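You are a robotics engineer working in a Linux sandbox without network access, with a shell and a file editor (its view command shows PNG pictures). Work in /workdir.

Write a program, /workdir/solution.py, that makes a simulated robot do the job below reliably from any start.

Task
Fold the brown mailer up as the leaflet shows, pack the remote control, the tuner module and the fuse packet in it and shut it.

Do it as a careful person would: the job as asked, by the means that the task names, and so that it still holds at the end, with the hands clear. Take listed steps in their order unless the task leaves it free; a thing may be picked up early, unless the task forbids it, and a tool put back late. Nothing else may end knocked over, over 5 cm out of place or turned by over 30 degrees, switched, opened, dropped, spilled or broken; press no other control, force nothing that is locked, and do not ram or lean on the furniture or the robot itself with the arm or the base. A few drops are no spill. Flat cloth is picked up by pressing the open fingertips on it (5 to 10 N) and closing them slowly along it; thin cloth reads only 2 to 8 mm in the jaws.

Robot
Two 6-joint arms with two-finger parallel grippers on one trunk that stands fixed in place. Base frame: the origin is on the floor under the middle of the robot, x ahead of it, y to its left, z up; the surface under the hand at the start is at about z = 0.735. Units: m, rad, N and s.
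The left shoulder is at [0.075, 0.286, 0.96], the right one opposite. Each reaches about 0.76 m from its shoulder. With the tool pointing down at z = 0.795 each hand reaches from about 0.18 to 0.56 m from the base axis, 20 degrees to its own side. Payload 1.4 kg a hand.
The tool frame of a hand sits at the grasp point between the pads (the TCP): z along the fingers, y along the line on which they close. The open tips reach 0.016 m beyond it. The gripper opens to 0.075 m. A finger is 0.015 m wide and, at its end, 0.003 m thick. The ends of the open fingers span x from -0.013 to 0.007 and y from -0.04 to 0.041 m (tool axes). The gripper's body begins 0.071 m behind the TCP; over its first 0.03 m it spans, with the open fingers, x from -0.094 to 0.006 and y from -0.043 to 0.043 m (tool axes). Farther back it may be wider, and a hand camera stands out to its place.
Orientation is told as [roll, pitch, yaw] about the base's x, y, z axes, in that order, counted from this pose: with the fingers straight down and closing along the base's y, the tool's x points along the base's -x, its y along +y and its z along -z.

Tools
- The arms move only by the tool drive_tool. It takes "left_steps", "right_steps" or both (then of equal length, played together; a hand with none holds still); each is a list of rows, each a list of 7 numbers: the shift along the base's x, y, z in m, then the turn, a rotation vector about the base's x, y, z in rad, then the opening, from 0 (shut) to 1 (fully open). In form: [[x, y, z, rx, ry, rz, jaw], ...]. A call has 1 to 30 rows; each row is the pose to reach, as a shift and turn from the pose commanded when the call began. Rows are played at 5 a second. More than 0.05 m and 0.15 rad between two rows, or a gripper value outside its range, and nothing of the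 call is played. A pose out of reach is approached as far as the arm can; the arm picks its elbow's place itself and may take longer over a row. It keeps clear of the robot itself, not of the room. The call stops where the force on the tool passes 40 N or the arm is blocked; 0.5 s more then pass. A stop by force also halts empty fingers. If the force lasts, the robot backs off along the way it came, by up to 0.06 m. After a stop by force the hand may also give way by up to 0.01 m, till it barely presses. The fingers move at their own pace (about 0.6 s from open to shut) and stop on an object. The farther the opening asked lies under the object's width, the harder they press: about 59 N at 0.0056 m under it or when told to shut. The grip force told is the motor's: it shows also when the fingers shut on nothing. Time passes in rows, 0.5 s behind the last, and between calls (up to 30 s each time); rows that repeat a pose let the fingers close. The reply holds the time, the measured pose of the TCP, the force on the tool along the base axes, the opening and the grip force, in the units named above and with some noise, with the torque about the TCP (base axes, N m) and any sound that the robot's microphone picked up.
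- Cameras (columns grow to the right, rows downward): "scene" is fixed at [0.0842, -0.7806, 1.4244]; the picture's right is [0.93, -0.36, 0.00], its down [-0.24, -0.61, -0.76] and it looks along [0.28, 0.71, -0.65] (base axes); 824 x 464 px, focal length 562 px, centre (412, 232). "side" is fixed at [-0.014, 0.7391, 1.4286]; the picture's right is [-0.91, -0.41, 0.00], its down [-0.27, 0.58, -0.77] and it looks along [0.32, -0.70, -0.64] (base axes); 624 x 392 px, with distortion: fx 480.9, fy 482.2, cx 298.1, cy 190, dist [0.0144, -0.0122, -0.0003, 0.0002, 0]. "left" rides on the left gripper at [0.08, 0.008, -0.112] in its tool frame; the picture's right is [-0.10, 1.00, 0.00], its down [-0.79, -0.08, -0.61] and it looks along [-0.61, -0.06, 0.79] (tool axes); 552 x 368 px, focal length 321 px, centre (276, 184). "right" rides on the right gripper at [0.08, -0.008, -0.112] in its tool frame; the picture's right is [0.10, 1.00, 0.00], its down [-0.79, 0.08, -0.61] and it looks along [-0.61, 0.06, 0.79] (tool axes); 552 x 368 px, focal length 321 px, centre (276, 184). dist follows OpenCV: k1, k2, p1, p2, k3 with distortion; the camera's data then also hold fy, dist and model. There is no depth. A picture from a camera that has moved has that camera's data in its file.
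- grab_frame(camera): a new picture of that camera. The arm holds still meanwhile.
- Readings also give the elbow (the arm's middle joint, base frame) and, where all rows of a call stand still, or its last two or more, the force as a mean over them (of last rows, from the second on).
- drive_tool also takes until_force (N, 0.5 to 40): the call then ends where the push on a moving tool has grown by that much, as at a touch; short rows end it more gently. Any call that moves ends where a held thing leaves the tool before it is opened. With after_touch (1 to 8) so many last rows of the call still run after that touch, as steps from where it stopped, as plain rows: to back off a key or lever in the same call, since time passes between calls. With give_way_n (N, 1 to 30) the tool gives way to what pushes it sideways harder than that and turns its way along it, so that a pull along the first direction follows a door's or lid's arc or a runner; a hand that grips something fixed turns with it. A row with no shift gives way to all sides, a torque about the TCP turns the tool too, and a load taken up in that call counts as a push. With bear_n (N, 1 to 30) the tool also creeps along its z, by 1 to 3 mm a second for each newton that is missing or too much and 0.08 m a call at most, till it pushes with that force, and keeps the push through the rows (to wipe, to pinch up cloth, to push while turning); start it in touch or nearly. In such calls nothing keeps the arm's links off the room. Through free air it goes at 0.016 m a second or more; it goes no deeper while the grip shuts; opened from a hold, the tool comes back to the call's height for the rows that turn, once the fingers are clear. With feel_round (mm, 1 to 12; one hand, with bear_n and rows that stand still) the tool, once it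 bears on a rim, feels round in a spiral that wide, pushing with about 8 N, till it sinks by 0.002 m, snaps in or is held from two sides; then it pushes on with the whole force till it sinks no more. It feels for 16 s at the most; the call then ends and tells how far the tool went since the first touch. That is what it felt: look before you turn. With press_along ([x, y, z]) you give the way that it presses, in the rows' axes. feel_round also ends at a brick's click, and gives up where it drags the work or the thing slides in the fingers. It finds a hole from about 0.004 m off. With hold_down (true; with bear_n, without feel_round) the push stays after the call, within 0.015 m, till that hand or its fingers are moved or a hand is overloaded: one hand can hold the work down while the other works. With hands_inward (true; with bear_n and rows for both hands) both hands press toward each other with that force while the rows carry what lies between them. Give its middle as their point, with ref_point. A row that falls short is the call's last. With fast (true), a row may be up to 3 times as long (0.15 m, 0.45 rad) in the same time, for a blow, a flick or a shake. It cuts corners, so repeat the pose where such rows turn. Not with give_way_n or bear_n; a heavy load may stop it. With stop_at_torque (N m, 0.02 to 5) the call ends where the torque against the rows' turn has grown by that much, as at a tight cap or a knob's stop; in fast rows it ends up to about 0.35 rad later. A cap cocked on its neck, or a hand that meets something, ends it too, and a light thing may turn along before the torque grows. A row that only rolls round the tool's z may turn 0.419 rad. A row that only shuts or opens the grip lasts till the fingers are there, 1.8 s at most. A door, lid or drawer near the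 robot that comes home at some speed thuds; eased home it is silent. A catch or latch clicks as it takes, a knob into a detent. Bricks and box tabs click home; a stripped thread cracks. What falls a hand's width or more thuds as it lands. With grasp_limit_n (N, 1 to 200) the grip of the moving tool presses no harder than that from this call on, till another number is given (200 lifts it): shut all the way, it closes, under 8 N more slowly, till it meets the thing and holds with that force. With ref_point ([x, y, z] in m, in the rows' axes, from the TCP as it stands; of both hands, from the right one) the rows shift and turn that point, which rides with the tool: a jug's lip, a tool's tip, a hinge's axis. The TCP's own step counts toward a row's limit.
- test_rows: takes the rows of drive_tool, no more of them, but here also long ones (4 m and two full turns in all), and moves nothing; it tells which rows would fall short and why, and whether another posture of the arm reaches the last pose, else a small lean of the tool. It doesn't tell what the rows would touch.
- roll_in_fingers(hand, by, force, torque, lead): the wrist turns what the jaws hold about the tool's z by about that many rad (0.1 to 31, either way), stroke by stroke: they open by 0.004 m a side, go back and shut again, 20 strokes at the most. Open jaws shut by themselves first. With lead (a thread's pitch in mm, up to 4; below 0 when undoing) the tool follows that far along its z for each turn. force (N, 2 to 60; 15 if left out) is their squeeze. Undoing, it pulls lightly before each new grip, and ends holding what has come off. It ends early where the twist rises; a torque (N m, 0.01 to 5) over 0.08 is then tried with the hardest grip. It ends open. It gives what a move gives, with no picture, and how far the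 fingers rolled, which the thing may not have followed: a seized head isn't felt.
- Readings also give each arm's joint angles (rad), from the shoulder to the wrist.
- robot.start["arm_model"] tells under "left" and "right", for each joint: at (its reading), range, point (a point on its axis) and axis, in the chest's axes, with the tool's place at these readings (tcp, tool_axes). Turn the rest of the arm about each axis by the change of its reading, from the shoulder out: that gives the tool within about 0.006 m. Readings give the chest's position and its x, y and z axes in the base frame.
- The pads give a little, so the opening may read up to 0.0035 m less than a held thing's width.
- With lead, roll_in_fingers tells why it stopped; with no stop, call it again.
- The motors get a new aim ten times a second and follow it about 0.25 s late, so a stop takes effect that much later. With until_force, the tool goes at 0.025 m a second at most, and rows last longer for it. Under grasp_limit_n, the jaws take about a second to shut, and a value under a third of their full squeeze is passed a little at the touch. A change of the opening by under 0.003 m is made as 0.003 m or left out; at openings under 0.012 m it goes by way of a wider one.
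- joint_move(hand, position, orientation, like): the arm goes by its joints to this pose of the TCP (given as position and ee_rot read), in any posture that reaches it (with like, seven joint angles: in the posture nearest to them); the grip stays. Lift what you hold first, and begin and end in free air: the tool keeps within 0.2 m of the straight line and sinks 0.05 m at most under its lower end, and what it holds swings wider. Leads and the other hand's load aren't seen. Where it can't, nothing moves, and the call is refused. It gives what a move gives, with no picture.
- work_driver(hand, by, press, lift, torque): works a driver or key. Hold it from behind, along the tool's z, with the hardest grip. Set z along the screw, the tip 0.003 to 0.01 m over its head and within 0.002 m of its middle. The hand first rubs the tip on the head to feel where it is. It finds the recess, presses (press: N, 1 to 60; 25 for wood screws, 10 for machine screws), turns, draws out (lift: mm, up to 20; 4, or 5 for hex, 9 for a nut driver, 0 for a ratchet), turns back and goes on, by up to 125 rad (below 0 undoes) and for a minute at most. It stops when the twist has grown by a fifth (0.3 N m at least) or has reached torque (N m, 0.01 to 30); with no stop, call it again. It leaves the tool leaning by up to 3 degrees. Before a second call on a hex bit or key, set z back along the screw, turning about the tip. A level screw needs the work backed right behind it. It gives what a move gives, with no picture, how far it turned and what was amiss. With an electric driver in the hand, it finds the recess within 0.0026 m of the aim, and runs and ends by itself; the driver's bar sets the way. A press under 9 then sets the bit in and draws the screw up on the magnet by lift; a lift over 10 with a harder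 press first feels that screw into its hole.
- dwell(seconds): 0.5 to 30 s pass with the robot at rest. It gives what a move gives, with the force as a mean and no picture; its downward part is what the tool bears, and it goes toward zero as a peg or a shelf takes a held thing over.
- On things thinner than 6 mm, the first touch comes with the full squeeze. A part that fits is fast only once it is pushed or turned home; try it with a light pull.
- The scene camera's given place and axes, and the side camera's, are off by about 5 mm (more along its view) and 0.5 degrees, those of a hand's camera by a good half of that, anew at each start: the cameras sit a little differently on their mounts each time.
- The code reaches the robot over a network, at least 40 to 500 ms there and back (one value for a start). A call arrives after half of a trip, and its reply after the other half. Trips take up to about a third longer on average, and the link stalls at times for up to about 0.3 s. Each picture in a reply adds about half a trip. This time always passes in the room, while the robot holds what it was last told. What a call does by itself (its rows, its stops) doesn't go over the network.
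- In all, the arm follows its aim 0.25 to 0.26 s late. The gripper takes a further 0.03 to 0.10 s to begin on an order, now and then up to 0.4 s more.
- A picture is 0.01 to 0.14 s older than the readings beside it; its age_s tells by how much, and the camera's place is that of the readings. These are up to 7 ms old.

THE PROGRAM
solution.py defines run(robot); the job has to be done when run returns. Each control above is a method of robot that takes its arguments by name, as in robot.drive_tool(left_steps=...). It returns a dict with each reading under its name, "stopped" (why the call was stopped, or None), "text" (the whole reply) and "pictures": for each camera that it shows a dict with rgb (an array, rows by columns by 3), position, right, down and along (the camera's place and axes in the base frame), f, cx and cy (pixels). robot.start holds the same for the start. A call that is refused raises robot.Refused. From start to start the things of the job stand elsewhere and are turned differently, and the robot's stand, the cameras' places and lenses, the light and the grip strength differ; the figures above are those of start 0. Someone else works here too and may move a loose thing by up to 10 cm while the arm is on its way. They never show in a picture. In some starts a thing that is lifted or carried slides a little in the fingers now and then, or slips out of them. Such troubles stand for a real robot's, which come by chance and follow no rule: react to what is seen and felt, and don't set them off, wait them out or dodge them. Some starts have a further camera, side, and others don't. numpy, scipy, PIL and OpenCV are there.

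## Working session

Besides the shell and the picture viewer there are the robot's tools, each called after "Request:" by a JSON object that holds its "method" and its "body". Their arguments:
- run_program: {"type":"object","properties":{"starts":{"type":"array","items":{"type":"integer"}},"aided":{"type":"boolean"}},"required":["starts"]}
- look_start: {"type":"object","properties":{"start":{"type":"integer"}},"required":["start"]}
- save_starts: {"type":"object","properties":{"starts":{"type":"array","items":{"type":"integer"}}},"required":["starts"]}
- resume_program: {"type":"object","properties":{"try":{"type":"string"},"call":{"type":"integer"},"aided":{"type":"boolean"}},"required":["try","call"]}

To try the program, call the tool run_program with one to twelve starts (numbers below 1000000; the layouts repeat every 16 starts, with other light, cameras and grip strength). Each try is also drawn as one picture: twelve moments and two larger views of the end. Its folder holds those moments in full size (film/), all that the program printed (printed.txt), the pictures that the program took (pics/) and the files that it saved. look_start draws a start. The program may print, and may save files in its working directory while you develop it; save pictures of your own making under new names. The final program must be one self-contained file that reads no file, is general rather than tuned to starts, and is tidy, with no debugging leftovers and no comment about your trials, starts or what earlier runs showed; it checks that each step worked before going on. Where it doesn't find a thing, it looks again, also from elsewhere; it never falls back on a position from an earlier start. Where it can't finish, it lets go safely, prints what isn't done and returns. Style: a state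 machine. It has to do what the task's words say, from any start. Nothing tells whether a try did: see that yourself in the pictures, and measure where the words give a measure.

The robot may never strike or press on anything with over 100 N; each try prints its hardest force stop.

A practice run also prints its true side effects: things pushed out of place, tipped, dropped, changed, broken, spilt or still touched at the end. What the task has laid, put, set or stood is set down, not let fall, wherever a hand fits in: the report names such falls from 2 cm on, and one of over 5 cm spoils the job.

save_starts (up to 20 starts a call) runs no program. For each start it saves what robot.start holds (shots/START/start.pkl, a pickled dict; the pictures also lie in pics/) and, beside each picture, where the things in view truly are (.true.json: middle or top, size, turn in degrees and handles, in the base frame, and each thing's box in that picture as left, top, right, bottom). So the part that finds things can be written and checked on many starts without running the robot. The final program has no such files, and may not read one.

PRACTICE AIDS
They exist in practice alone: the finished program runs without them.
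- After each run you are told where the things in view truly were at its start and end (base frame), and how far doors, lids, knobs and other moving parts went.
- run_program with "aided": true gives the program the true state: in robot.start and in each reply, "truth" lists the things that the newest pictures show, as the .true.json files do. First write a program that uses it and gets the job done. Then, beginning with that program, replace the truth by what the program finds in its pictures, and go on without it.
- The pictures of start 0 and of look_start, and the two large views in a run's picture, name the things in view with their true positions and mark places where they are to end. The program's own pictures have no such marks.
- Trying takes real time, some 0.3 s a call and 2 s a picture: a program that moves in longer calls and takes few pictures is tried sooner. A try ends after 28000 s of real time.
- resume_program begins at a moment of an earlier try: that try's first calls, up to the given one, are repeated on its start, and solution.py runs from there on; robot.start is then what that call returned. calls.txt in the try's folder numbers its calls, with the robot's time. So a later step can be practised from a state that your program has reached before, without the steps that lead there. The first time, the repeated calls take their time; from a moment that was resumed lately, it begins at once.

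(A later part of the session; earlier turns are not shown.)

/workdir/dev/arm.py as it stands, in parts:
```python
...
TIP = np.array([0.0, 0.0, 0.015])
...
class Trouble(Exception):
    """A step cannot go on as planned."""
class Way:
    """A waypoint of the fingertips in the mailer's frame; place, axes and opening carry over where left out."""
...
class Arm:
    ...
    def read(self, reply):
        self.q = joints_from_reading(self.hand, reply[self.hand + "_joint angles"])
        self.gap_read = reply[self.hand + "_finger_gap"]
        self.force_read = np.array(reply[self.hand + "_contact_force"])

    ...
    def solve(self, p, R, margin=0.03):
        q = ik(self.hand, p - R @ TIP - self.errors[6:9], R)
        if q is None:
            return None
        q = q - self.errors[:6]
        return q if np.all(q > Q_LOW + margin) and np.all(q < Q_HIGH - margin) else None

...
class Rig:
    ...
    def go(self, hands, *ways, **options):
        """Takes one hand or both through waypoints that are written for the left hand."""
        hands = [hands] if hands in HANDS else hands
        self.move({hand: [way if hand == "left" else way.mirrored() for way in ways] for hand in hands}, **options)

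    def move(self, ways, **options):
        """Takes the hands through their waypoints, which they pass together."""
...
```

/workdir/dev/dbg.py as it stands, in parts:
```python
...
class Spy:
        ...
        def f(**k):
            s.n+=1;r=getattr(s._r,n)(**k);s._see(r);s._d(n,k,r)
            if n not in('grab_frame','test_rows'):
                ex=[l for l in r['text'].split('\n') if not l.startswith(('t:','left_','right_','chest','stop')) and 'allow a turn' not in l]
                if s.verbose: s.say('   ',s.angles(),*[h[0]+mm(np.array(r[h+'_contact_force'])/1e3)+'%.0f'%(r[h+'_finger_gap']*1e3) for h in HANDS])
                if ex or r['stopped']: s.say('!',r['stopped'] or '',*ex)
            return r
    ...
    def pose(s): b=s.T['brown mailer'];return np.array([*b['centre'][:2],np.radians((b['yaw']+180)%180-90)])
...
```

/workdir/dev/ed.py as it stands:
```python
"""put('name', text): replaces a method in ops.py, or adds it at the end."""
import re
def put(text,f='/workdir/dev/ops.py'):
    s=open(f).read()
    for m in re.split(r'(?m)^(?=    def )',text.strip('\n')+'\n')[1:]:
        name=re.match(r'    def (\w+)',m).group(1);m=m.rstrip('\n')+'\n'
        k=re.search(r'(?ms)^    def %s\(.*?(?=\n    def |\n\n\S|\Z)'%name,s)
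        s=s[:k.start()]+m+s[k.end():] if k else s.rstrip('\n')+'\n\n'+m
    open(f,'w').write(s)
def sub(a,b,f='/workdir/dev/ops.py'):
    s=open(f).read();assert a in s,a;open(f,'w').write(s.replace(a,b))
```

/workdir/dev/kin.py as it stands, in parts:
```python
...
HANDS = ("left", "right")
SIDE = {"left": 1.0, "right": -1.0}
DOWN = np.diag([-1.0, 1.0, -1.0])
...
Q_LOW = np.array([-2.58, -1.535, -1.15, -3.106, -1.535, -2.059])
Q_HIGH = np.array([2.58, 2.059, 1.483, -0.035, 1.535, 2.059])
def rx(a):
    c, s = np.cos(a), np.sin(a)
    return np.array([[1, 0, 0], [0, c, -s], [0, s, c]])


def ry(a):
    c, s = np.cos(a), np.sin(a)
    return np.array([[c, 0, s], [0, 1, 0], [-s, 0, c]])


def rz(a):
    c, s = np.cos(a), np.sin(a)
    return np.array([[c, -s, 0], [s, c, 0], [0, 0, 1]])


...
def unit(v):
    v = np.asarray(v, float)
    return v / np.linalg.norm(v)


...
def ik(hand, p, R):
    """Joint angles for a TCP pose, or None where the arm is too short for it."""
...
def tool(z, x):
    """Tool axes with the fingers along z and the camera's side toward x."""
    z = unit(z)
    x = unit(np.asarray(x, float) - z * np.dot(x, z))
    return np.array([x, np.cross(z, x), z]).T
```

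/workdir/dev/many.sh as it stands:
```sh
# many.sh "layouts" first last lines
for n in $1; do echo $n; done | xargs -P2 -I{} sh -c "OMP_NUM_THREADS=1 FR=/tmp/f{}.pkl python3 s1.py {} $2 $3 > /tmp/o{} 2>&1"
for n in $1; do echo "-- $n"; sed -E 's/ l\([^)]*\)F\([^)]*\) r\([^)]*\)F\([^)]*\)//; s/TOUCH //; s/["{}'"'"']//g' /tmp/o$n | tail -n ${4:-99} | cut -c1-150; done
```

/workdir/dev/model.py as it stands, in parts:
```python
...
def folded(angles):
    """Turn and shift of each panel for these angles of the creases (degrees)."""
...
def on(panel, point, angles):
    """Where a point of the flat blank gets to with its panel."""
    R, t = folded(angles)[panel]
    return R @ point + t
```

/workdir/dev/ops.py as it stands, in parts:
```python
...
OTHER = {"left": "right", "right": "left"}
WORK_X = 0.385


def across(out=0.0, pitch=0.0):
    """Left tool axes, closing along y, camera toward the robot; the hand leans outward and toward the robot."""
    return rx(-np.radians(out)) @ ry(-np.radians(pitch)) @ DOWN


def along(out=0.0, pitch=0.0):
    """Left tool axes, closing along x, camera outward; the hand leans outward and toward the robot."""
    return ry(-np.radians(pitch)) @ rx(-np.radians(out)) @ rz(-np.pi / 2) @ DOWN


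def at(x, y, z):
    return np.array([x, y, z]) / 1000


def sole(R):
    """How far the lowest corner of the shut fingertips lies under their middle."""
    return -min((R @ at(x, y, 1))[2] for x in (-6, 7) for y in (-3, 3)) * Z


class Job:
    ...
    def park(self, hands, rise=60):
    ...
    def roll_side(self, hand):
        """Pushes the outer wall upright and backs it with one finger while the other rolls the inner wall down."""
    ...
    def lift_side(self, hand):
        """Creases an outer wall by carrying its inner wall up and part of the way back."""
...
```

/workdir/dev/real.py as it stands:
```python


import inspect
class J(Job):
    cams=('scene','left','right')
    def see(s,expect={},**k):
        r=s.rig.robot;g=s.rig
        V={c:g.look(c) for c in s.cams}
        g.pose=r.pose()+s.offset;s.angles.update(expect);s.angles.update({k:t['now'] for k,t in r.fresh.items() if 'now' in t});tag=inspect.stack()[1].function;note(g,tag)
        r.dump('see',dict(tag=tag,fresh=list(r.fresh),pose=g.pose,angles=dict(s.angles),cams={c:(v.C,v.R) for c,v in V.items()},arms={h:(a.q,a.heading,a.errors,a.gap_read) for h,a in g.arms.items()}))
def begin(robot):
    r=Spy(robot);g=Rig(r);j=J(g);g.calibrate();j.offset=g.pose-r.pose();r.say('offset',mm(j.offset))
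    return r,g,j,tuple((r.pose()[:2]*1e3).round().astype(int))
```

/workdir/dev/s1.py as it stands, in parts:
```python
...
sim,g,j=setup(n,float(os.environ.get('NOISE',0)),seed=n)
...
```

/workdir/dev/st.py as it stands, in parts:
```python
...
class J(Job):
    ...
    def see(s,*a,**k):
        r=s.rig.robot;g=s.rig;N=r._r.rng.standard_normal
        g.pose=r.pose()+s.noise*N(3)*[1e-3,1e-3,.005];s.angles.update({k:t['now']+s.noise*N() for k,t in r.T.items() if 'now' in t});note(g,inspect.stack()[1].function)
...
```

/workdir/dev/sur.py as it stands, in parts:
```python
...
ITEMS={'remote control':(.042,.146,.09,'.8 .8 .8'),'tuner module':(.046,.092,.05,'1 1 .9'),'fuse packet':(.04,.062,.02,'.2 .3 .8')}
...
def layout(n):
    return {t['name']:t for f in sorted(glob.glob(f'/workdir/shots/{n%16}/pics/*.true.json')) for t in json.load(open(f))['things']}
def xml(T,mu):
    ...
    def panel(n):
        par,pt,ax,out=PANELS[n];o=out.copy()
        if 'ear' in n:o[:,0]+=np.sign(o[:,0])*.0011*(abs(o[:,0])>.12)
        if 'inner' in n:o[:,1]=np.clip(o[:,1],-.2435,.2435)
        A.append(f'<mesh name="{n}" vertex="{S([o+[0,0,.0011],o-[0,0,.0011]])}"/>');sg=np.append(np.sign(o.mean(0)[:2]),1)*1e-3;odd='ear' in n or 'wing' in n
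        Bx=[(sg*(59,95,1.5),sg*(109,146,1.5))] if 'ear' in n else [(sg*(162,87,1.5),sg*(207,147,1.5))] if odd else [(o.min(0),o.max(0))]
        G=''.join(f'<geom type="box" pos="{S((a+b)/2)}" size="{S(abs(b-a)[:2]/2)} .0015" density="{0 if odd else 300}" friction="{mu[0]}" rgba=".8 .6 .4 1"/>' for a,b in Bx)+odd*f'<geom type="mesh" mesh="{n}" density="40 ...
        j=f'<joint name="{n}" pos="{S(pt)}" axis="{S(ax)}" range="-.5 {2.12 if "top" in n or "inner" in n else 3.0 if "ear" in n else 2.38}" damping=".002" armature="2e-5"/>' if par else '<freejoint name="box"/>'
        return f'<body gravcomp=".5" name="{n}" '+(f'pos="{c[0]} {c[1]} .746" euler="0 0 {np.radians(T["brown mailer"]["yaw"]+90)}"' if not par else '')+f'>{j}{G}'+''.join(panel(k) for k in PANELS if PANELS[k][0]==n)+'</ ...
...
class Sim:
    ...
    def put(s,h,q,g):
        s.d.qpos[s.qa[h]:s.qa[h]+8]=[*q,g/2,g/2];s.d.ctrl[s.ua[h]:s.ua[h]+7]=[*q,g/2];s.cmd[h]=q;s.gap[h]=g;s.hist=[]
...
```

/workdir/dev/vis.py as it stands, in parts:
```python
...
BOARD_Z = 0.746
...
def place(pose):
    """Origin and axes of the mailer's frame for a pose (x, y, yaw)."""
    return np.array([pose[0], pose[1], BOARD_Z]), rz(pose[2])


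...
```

```bash
cd /workdir/dev
python3 - <<'E'
from ed import *
put('''
    def astride(self, force, gap, rows=3, z=15):
        """Waypoint of a hand astride a side wall, with its palm bearing on the wall's top."""
        R = across(0, 34)
        return Way(at(14, 98.5 - gap / 2, z), R, gap / 1000, (0, -1, -force),
                   np.cross(R @ at(7, 0, -79), -force * Z) * (z < 20), rows=rows)

    def lock_side(self, hand):
        """Works the top crease, brings the tabs over their slots without clamping, and presses till they click."""
        press, self.rig.heard = self.astride, ""
        for gap in (9.7, 9.5, 9.9, 9.6, 9.3, 10.1, 9.7, 9.0):
            self.go(hand, press(15, 14), press(15, 34, 1), press(28, 34), press(28, 34, 4), press(3, 34, 2), press(3, 14),
                    press(3, gap, 1), press(3, gap))
            self.go(hand, press(30, gap, 6), press(30, gap, 2), press(28, 17, 1), press(28, 17, 5), press(10, 17))
            if "click" in self.rig.heard:
                return
        raise Trouble("the tabs do not click home")
''')
s=open('seq.py').read()
i=s.index('press1=');k=s.index("free=")
s=s[:i]+"press1='j.lock_side(W)',\nroll2='j.park(H);j.see();j.lift_side(H);j.roll_side(H)',\npress2='j.lock_side(H)',\n"+s[k:]
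s=s.replace("\n)","\npack='pass',\n)")
open('seq.py','w').write(s)
E
cat st.py; ls /tmp/st_8_*; sh many.sh "8" roll1 free 8
python3 - <<'E'
from sur import *
def ok(h,p,R):
    q=ik(h,p-R@[0,0,.015],R);return q is not None and np.all(q>Q_LOW+.1) and np.all(q<Q_HIGH-.1) and ik(h,p-R@[0,0,.015]+.02*unit([p[0]-.06,p[1]-.3*SIDE[h],0]),R) is not None
for n in range(16):
    T=layout(n);o=[]
    for k,h in zip(ITEMS,('left','right','right')):
        t=T[k];p=np.array([*t['centre'][:2],.75]);yaw=np.radians(t['yaw'])
        best=min([(abs(l)+2.5*abs(ti),f,l,ti) for f in(90,-90) for l in range(-50,51,5) for ti in range(-30,31,5) if all(ok(h,p+[0,0,z],rz(yaw+np.radians(f))@rx(np.radians(ti))@ry(-np.radians(l))@DOWN) for z in(0,.05))],default=None)
        o.append(f'{k[:3]} {p[0]:.2f},{p[1]:.2f} long {(t["yaw"]+180)%180-90:.0f} {best and best[2:]}')
    print(n,*o,sep=' | ')
E
```

```text
"""Runs the steps in the surrogate."""
from sur import *
import inspect,copy
for f in('vis','arm','ops','dbg'):exec(compile(open(f'/workdir/dev/{f}.py').read(),f,'exec'))
class J(Job):
    noise=0
    def see(s,*a,**k):
        r=s.rig.robot;g=s.rig;N=r._r.rng.standard_normal
        g.pose=r.pose()+s.noise*N(3)*[1e-3,1e-3,.005];s.angles.update({k:t['now']+s.noise*N() for k,t in r.T.items() if 'now' in t});note(g,inspect.stack()[1].function)
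def setup(n=0,noise=0,out=sys.stdout,**k):
    sim=Sim(n,**k);sim.every=.2;g=Rig(Spy(sim,out));j=J(g);j.noise=noise;g.pose=g.robot.pose()
    for h,a in g.arms.items():a.errors[6:9]=noise*1e-3*sim.rng.standard_normal(3);g.resync(h)
    j.park(HANDS,0)
    return sim,g,j
/tmp/st_8_back.pkl
/tmp/st_8_clasp.pkl
/tmp/st_8_ears.pkl
/tmp/st_8_fear1.pkl
/tmp/st_8_fear2.pkl
/tmp/st_8_fears.pkl
/tmp/st_8_free.pkl
/tmp/st_8_front.pkl
/tmp/st_8_lift1.pkl
/tmp/st_8_roll1.pkl
/tmp/st_8_roll2.pkl
/tmp/st_8_side1.pkl
/tmp/st_8_side2.pkl
-- 8
215 roll_side (381,1,-0) 1 ro=90 rt=50 ri=124
220 !  sound: a click
231 <module> (382,2,-0) 1 lbe=91 rfe=90 rt=91 ri=90
241 lift_side (382,2,-0) 1 lo=39 li=12
250 roll_side (382,2,-0) 1 lo=90 lt=50 li=125
260 !  sound: a click
266 <module> (382,2,-0) 1 front=88 back=88 lt=90 li=90
0 | rem 0.42,0.39 long -23 (0, 0) | tun 0.51,-0.39 long 6 (0, 0) | fus 0.27,-0.41 long -24 (0, 0)
1 | rem 0.40,0.27 long -82 (0, 0) | tun 0.57,-0.33 long 67 (0, 0) | fus 0.41,-0.46 long 19 (0, 0)
2 | rem 0.47,0.34 long -73 (0, 0) | tun 0.60,-0.32 long 32 (20, 0) | fus 0.39,-0.51 long -34 (0, 0)
3 | rem 0.40,0.49 long 4 (0, 0) | tun 0.56,-0.26 long 5 (10, 0) | fus 0.28,-0.24 long -43 (0, 0)
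4 | rem 0.41,0.37 long 86 (0, 0) | tun 0.48,-0.26 long 81 (0, 0) | fus 0.40,-0.43 long -5 (0, 0)
5 | rem 0.42,0.37 long 22 (0, 0) | tun 0.60,-0.34 long -80 (-10, -5) | fus 0.55,-0.44 long -28 (15, 0)
6 | rem 0.32,0.36 long 46 (0, 0) | tun 0.47,-0.28 long -79 (0, 0) | fus 0.27,-0.37 long -13 (0, 0)
7 | rem 0.40,0.33 long -25 (0, 0) | tun 0.54,-0.39 long -58 (10, 0) | fus 0.38,-0.35 long -6 (0, 0)
8 | rem 0.42,0.39 long -69 (0, 0) | tun 0.57,-0.28 long 89 (0, -5) | fus 0.36,-0.35 long -52 (0, 0)
9 | rem 0.45,0.37 long -73 (0, 0) | tun 0.62,-0.25 long -22 (25, 0) | fus 0.54,-0.43 long -78 (-5, 0)
10 | rem 0.48,0.34 long -63 (0, 0) | tun 0.62,-0.38 long 7 (25, 0) | fus 0.42,-0.42 long 2 (0, 0)
11 | rem 0.35,0.37 long 31 (0, 0) | tun 0.52,-0.37 long 52 (0, 0) | fus 0.39,-0.41 long 55 (0, 0)
12 | rem 0.41,0.40 long 33 (0, 0) | tun 0.52,-0.24 long 10 (0, 0) | fus 0.38,-0.44 long 61 (0, 0)
13 | rem 0.43,0.42 long -52 (0, 0) | tun 0.47,-0.37 long 16 (0, 0) | fus 0.30,-0.36 long 60 (0, 0)
14 | rem 0.37,0.34 long -7 (0, 0) | tun 0.58,-0.33 long -52 (15, 0) | fus 0.45,-0.41 long -57 (0, 0)
15 | rem 0.47,0.42 long 19 (0, 0) | tun 0.61,-0.30 long -67 (-10, -5) | fus 0.44,-0.31 long -9 (0, 0)
```

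```bash
cd /workdir/dev; python3 - <<'E'
from ed import *
put('''
    def choose_grasp(self, hand, p, yaw):
        """The most upright axes with which a hand reaches a lying thing across its width, and their lean."""
        origin, B = place(self.rig.pose)
        arm, margin = self.rig.arms[hand], 0.02 * unit([p[0] - 0.06, p[1] - 0.3 * SIDE[hand], 0])
        options = [(abs(lean - 5) + 2.5 * abs(tilt) - 4 * np.cos(yaw + turn), lean, tilt, turn)
                   for lean in range(-20, 41, 5) for tilt in range(-25, 26, 5) for turn in (0, np.pi)]
        for _, lean, tilt, turn in sorted(options):
            R = rz(yaw + turn) @ across(tilt, lean)
            if all(arm.solve(p + shift, R, 0.1) is not None for shift in (0, margin, margin + 0.05 * Z)):
                return B.T @ (p - origin), B.T @ R, lean
        raise Trouble("a thing lies out of reach")

    def pack(self, name, level):
        width = THINGS[name][0]
        spot, yaw = self.find(name)
        hand = "left" if spot[1] > self.rig.pose[1] else "right"
        p, R, lean = self.choose_grasp(hand, np.append(spot, BOARD_Z + 0.002), yaw)
        p = p + sole(R) + abs(R[2, 1]) * width / 2 * Z
        beside = at(-30, 280, 115)
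        self.go(hand, Way(beside, gap=0.075, speed=0.25))
        self.rig.move({hand: [Way(p + 0.05 * Z, R, speed=0.25, swing=True), Way(p + 0.015 * Z), Way(p, speed=0.05),
                              Way(gap=width - 0.006, rows=3), Way(rows=2), Way(p + 0.05 * Z)]})
        R = along(lean, 12)
        rest = at(12, 0, 9 + 16 * level) + sole(R)
        self.go(hand, Way(beside, R, speed=0.2, swing=True), Way(at(-6, 0, 100), speed=0.2))
        self.go(hand, Way(rest + 0.012 * Z), Way(rest, force=-3 * Z, speed=0.04), Way(force=-3 * Z, rows=2),
                Way(gap=width + 0.008), Way(rows=2), Way(at(-6, 0, 100)), Way(at(-30, 150, 120), speed=0.25))
        self.park(hand, 0)
        self.see()

    def edge_grip(self, panel, point, slant, angles, back=0.0, **more):
        """Waypoint of a hand whose jaws take the lid's flap or wing between them, from above and outside."""
        angles = {"back": 90, **angles}
        slant = np.radians(slant)
        R = folded(angles)[panel][0] @ rz(slant) @ tool(-X, Y)
        return Way(on(panel, point, angles) - back * R[:, 2], R, **more)

    def crease_flap(self, hand):
        def grip(flap, back=0.0, **more):
            return self.edge_grip("flap", at(275, 25, 1.5), 50, {"flap": flap}, back, **more)

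        self.go(hand, Way(at(20, 200, 260), speed=0.25), grip(0, 0.08, gap=0.06, speed=0.25, swing=True), grip(0), Way(gap=0, rows=4),
                *[grip(a, force=-6 * Z, torque=-0.24 * Y) for a in np.linspace(0, 132, 12)], Way(force=-6 * Z, torque=-0.24 * Y, rows=5),
                *[grip(a, force=-3 * Z) for a in (115, 100, 85, 70)], Way(gap=0.03, rows=2), grip(70, 0.08))
        self.go(hand, Way(at(-60, 200, 200), speed=0.25))
        self.park(hand, 0)
        self.see()

    def crease_wings(self):
        def grip(wing, back=0.0, **more):
            return self.edge_grip("left wing", at(184, 122, 1.5), 70, {"left wing": wing}, back, **more)

        self.go(HANDS, grip(0, 0.06, gap=0.06, speed=0.25, swing=True), grip(0), Way(gap=0, rows=4), Way(force=-3 * Z))
        for hand in HANDS:
            self.go(hand, *[grip(a, force=-3 * Z, torque=0.14 * Z) for a in np.linspace(0, 110, 9)[1:]],
                    Way(force=-3 * Z, torque=0.14 * Z, rows=2), *[grip(a, force=-3 * Z) for a in (95, 80, 65, 52)])
        self.go(HANDS, Way(gap=0.024, rows=2), grip(52, 0.05))
        self.see()

    def flatten_wings(self, hands):
        def pin(wing, off=0.0, **more):
            angles = {"back": 90, "left wing": wing}
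            tip = on("left wing", at(180, 130, -off), angles)
            gap, R = min(0.07, 0.062 - tip[0] + 0.012 * (wing < 110)), along(72)
            return Way(tip + X * gap / 2, R, gap, speed=0.08, **more)

        self.go(hands, Way(at(30, 175, 135), along(72), 0.05, speed=0.2, swing=True), pin(52, 14), *[pin(a) for a in (52, 70, 88, 105, 120, 135, 150, 170)],
                Way(rows=5), *[pin(a, 4) for a in (140, 115, 90)], Way(at(36, 150, 135)))
        self.park(hands, 0)
        self.see()

    def tuck(self, hand):
        def corner(lid, flap, pitch, spare=0.0, rise=0.0, **more):
            angles = {"back": 90, "lid": lid, "flap": flap}
            R = along(25, pitch)
            tip, crease = on("flap", at(281, 20, 0), angles), on("lid", at(237, 20, 0), angles)
            normal = folded(angles)["lid"][0][:, 2]
            gap = (tip - crease) @ normal / (R[:, 1] @ normal)
            gap += np.sign(gap) * spare
            return Way(tip - R[:, 1] * gap / 2 + rise * Z, R, abs(gap), **{"speed": 0.06, **more})

        lid, flap = self.angles["lid"], self.angles["flap"]
        self.go(hand, Way(at(-40, 150, 240), speed=0.25), corner(lid, flap, 0, 0.02, 0.03, speed=0.25, swing=True),
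                corner(lid, flap, 0, 0.02), corner(lid + 4, 95, 0, 0.02, force=-2 * Z), corner(lid + 14, 112, 0, 0.012, force=-3 * Z),
                corner(lid + 20, 116, 2, 0, force=-3 * Z, rows=3))
        self.see()
        self.go(hand, *[corner(a, 116, a - 22, force=-3 * Z) for a in (35, 45, 55, 63)], Way(force=-3 * Z, rows=2))
        self.see()
        self.go(hand, Way(gap=0.07, force=-2 * Z, rows=2), corner(63, 116, 41, 0.02, 0.07, speed=0.12))
        self.see()

    def press_lid(self, hand):
        def press(lid, force, off=0.0):
            R = along(25, 5)
            return Way(on("lid", at(215, 10, -off), {"back": 90, "lid": lid}) + sole(R), R, 0, -force * Z, speed=0.08)

        self.go(hand, press(55, 0, 30), press(60, 0), press(70, 3), press(80, 5), press(92, 6), Way(force=-8 * Z, rows=6), press(90, 0, 40))
        self.park(hand)
        self.see()
''')
sub('WORK_X = 0.385\n','WORK_X = 0.385\nTHINGS = {"remote control": (0.042, 0.146), "tuner module": (0.046, 0.092), "fuse packet": (0.040, 0.062)}\n')
sub("pack='pass',","""pack='[j.pack(n,i) for i,n in enumerate(THINGS)]',
flap='j.crease_flap(H)',
wings='j.crease_wings()',
wings2='j.flatten_wings(HANDS)',
tuck='j.tuck(H)',
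shut='j.press_lid(H)',""",'seq.py')
F='''    def find(s,n):t=s.rig.robot.T[n];return np.array(t['centre'][:2])+getattr(s,'offset',np.zeros(3))[:2],np.radians(t['yaw']+90)
    def see('''
sub('    def see(',F,'st.py');sub('    def see(',F,'real.py')
sub('3.0 if "ear" in n','3.0 if "ear" in n or "wing" in n','sur.py')
E
sh many.sh "8" pack shut 40
```

```text
-- 8
283 pack (382,2,-0) 1 
302 pack (382,2,-0) 1 
324 pack (382,2,-0) 1 
TROUBLE the left hand does not reach [0.4   0.027 0.924] [crease_flap:308]
```

```bash
cd /workdir/dev; python3 - <<'E'
from st import *
for bx,by in((.385,0),(.41,0),(.385,.1),(.41,.1)):
  for flip in(0,1):
    for sl in(35,50,65):
        o=[]
        for a in(0,35,70,100,132):
            A={'back':90,'flap':a};R=folded(A)['flap'][0]@rz(np.radians(sl))@tool(-X,Y)@rz(np.pi*flip);p=on('flap',at(275,25,1.5),A)+[bx,by,.746]
            q=ik('left',p-R@TIP,R);m=np.minimum(q-Q_LOW,Q_HIGH-q);o.append('%5.2f(J%d)'%(m.min(),m.argmin()+1))
        print(bx,by,flip,sl,*o)
E
```

```text
0.385 0 0 35  0.42(J4)  1.02(J3)  0.45(J3) -0.52(J4) -1.01(J4)
0.385 0 0 50  0.71(J4)  0.87(J3)  0.37(J3) -0.52(J4) -0.96(J4)
0.385 0 0 65  0.50(J5)  0.71(J5)  0.38(J3) -0.44(J4) -0.84(J4)
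0.385 0 1 35  0.08(J6)  0.11(J6)  0.31(J6) -0.52(J4) -1.04(J4)
0.385 0 1 50  0.07(J6)  0.15(J6)  0.34(J6) -0.38(J4) -0.88(J4)
0.385 0 1 65 -0.03(J6)  0.11(J6)  0.34(J6) -0.19(J4) -0.65(J4)
0.41 0 0 35  0.34(J4)  1.00(J6)  0.51(J3) -0.45(J4) -0.93(J4)
0.41 0 0 50  0.63(J4)  0.96(J6)  0.45(J3) -0.44(J4) -0.88(J4)
0.41 0 0 65  0.49(J5)  0.69(J5)  0.43(J4) -0.35(J4) -0.76(J4)
0.41 0 1 35  0.10(J6)  0.14(J6)  0.33(J6) -0.43(J4) -0.95(J4)
0.41 0 1 50  0.10(J6)  0.17(J6)  0.35(J6) -0.29(J4) -0.80(J4)
0.41 0 1 65 -0.00(J6)  0.13(J6)  0.35(J6) -0.12(J4) -0.57(J4)
0.385 0.1 0 35  0.34(J4)  0.83(J6)  0.20(J3) -0.86(J4) -1.27(J4)
0.385 0.1 0 50  0.46(J4)  0.74(J6)  0.19(J3) -0.81(J4) -1.23(J4)
0.385 0.1 0 65  0.41(J5)  0.46(J5)  0.27(J3) -0.65(J4) -1.15(J4)
0.385 0.1 1 35  0.38(J6)  0.37(J6)  0.26(J3) -0.71(J4) -1.24(J4)
0.385 0.1 1 50  0.46(J6)  0.46(J6)  0.39(J3) -0.51(J4) -1.12(J4)
0.385 0.1 1 65  0.40(J5)  0.39(J5)  0.38(J5) -0.33(J4) -0.98(J4)
0.41 0.1 0 35  0.28(J4)  0.80(J6)  0.28(J3) -0.73(J4) -1.18(J4)
0.41 0.1 0 50  0.40(J4)  0.72(J6)  0.29(J3) -0.68(J4) -1.14(J4)
0.41 0.1 0 65  0.41(J5)  0.46(J5)  0.37(J3) -0.53(J4) -1.05(J4)
0.41 0.1 1 35  0.36(J4)  0.38(J6)  0.36(J3) -0.59(J4) -1.14(J4)
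0.41 0.1 1 50  0.46(J6)  0.46(J6)  0.47(J6) -0.41(J4) -1.02(J4)
0.41 0.1 1 65  0.40(J5)  0.39(J5)  0.38(J5) -0.24(J4) -0.88(J4)
```

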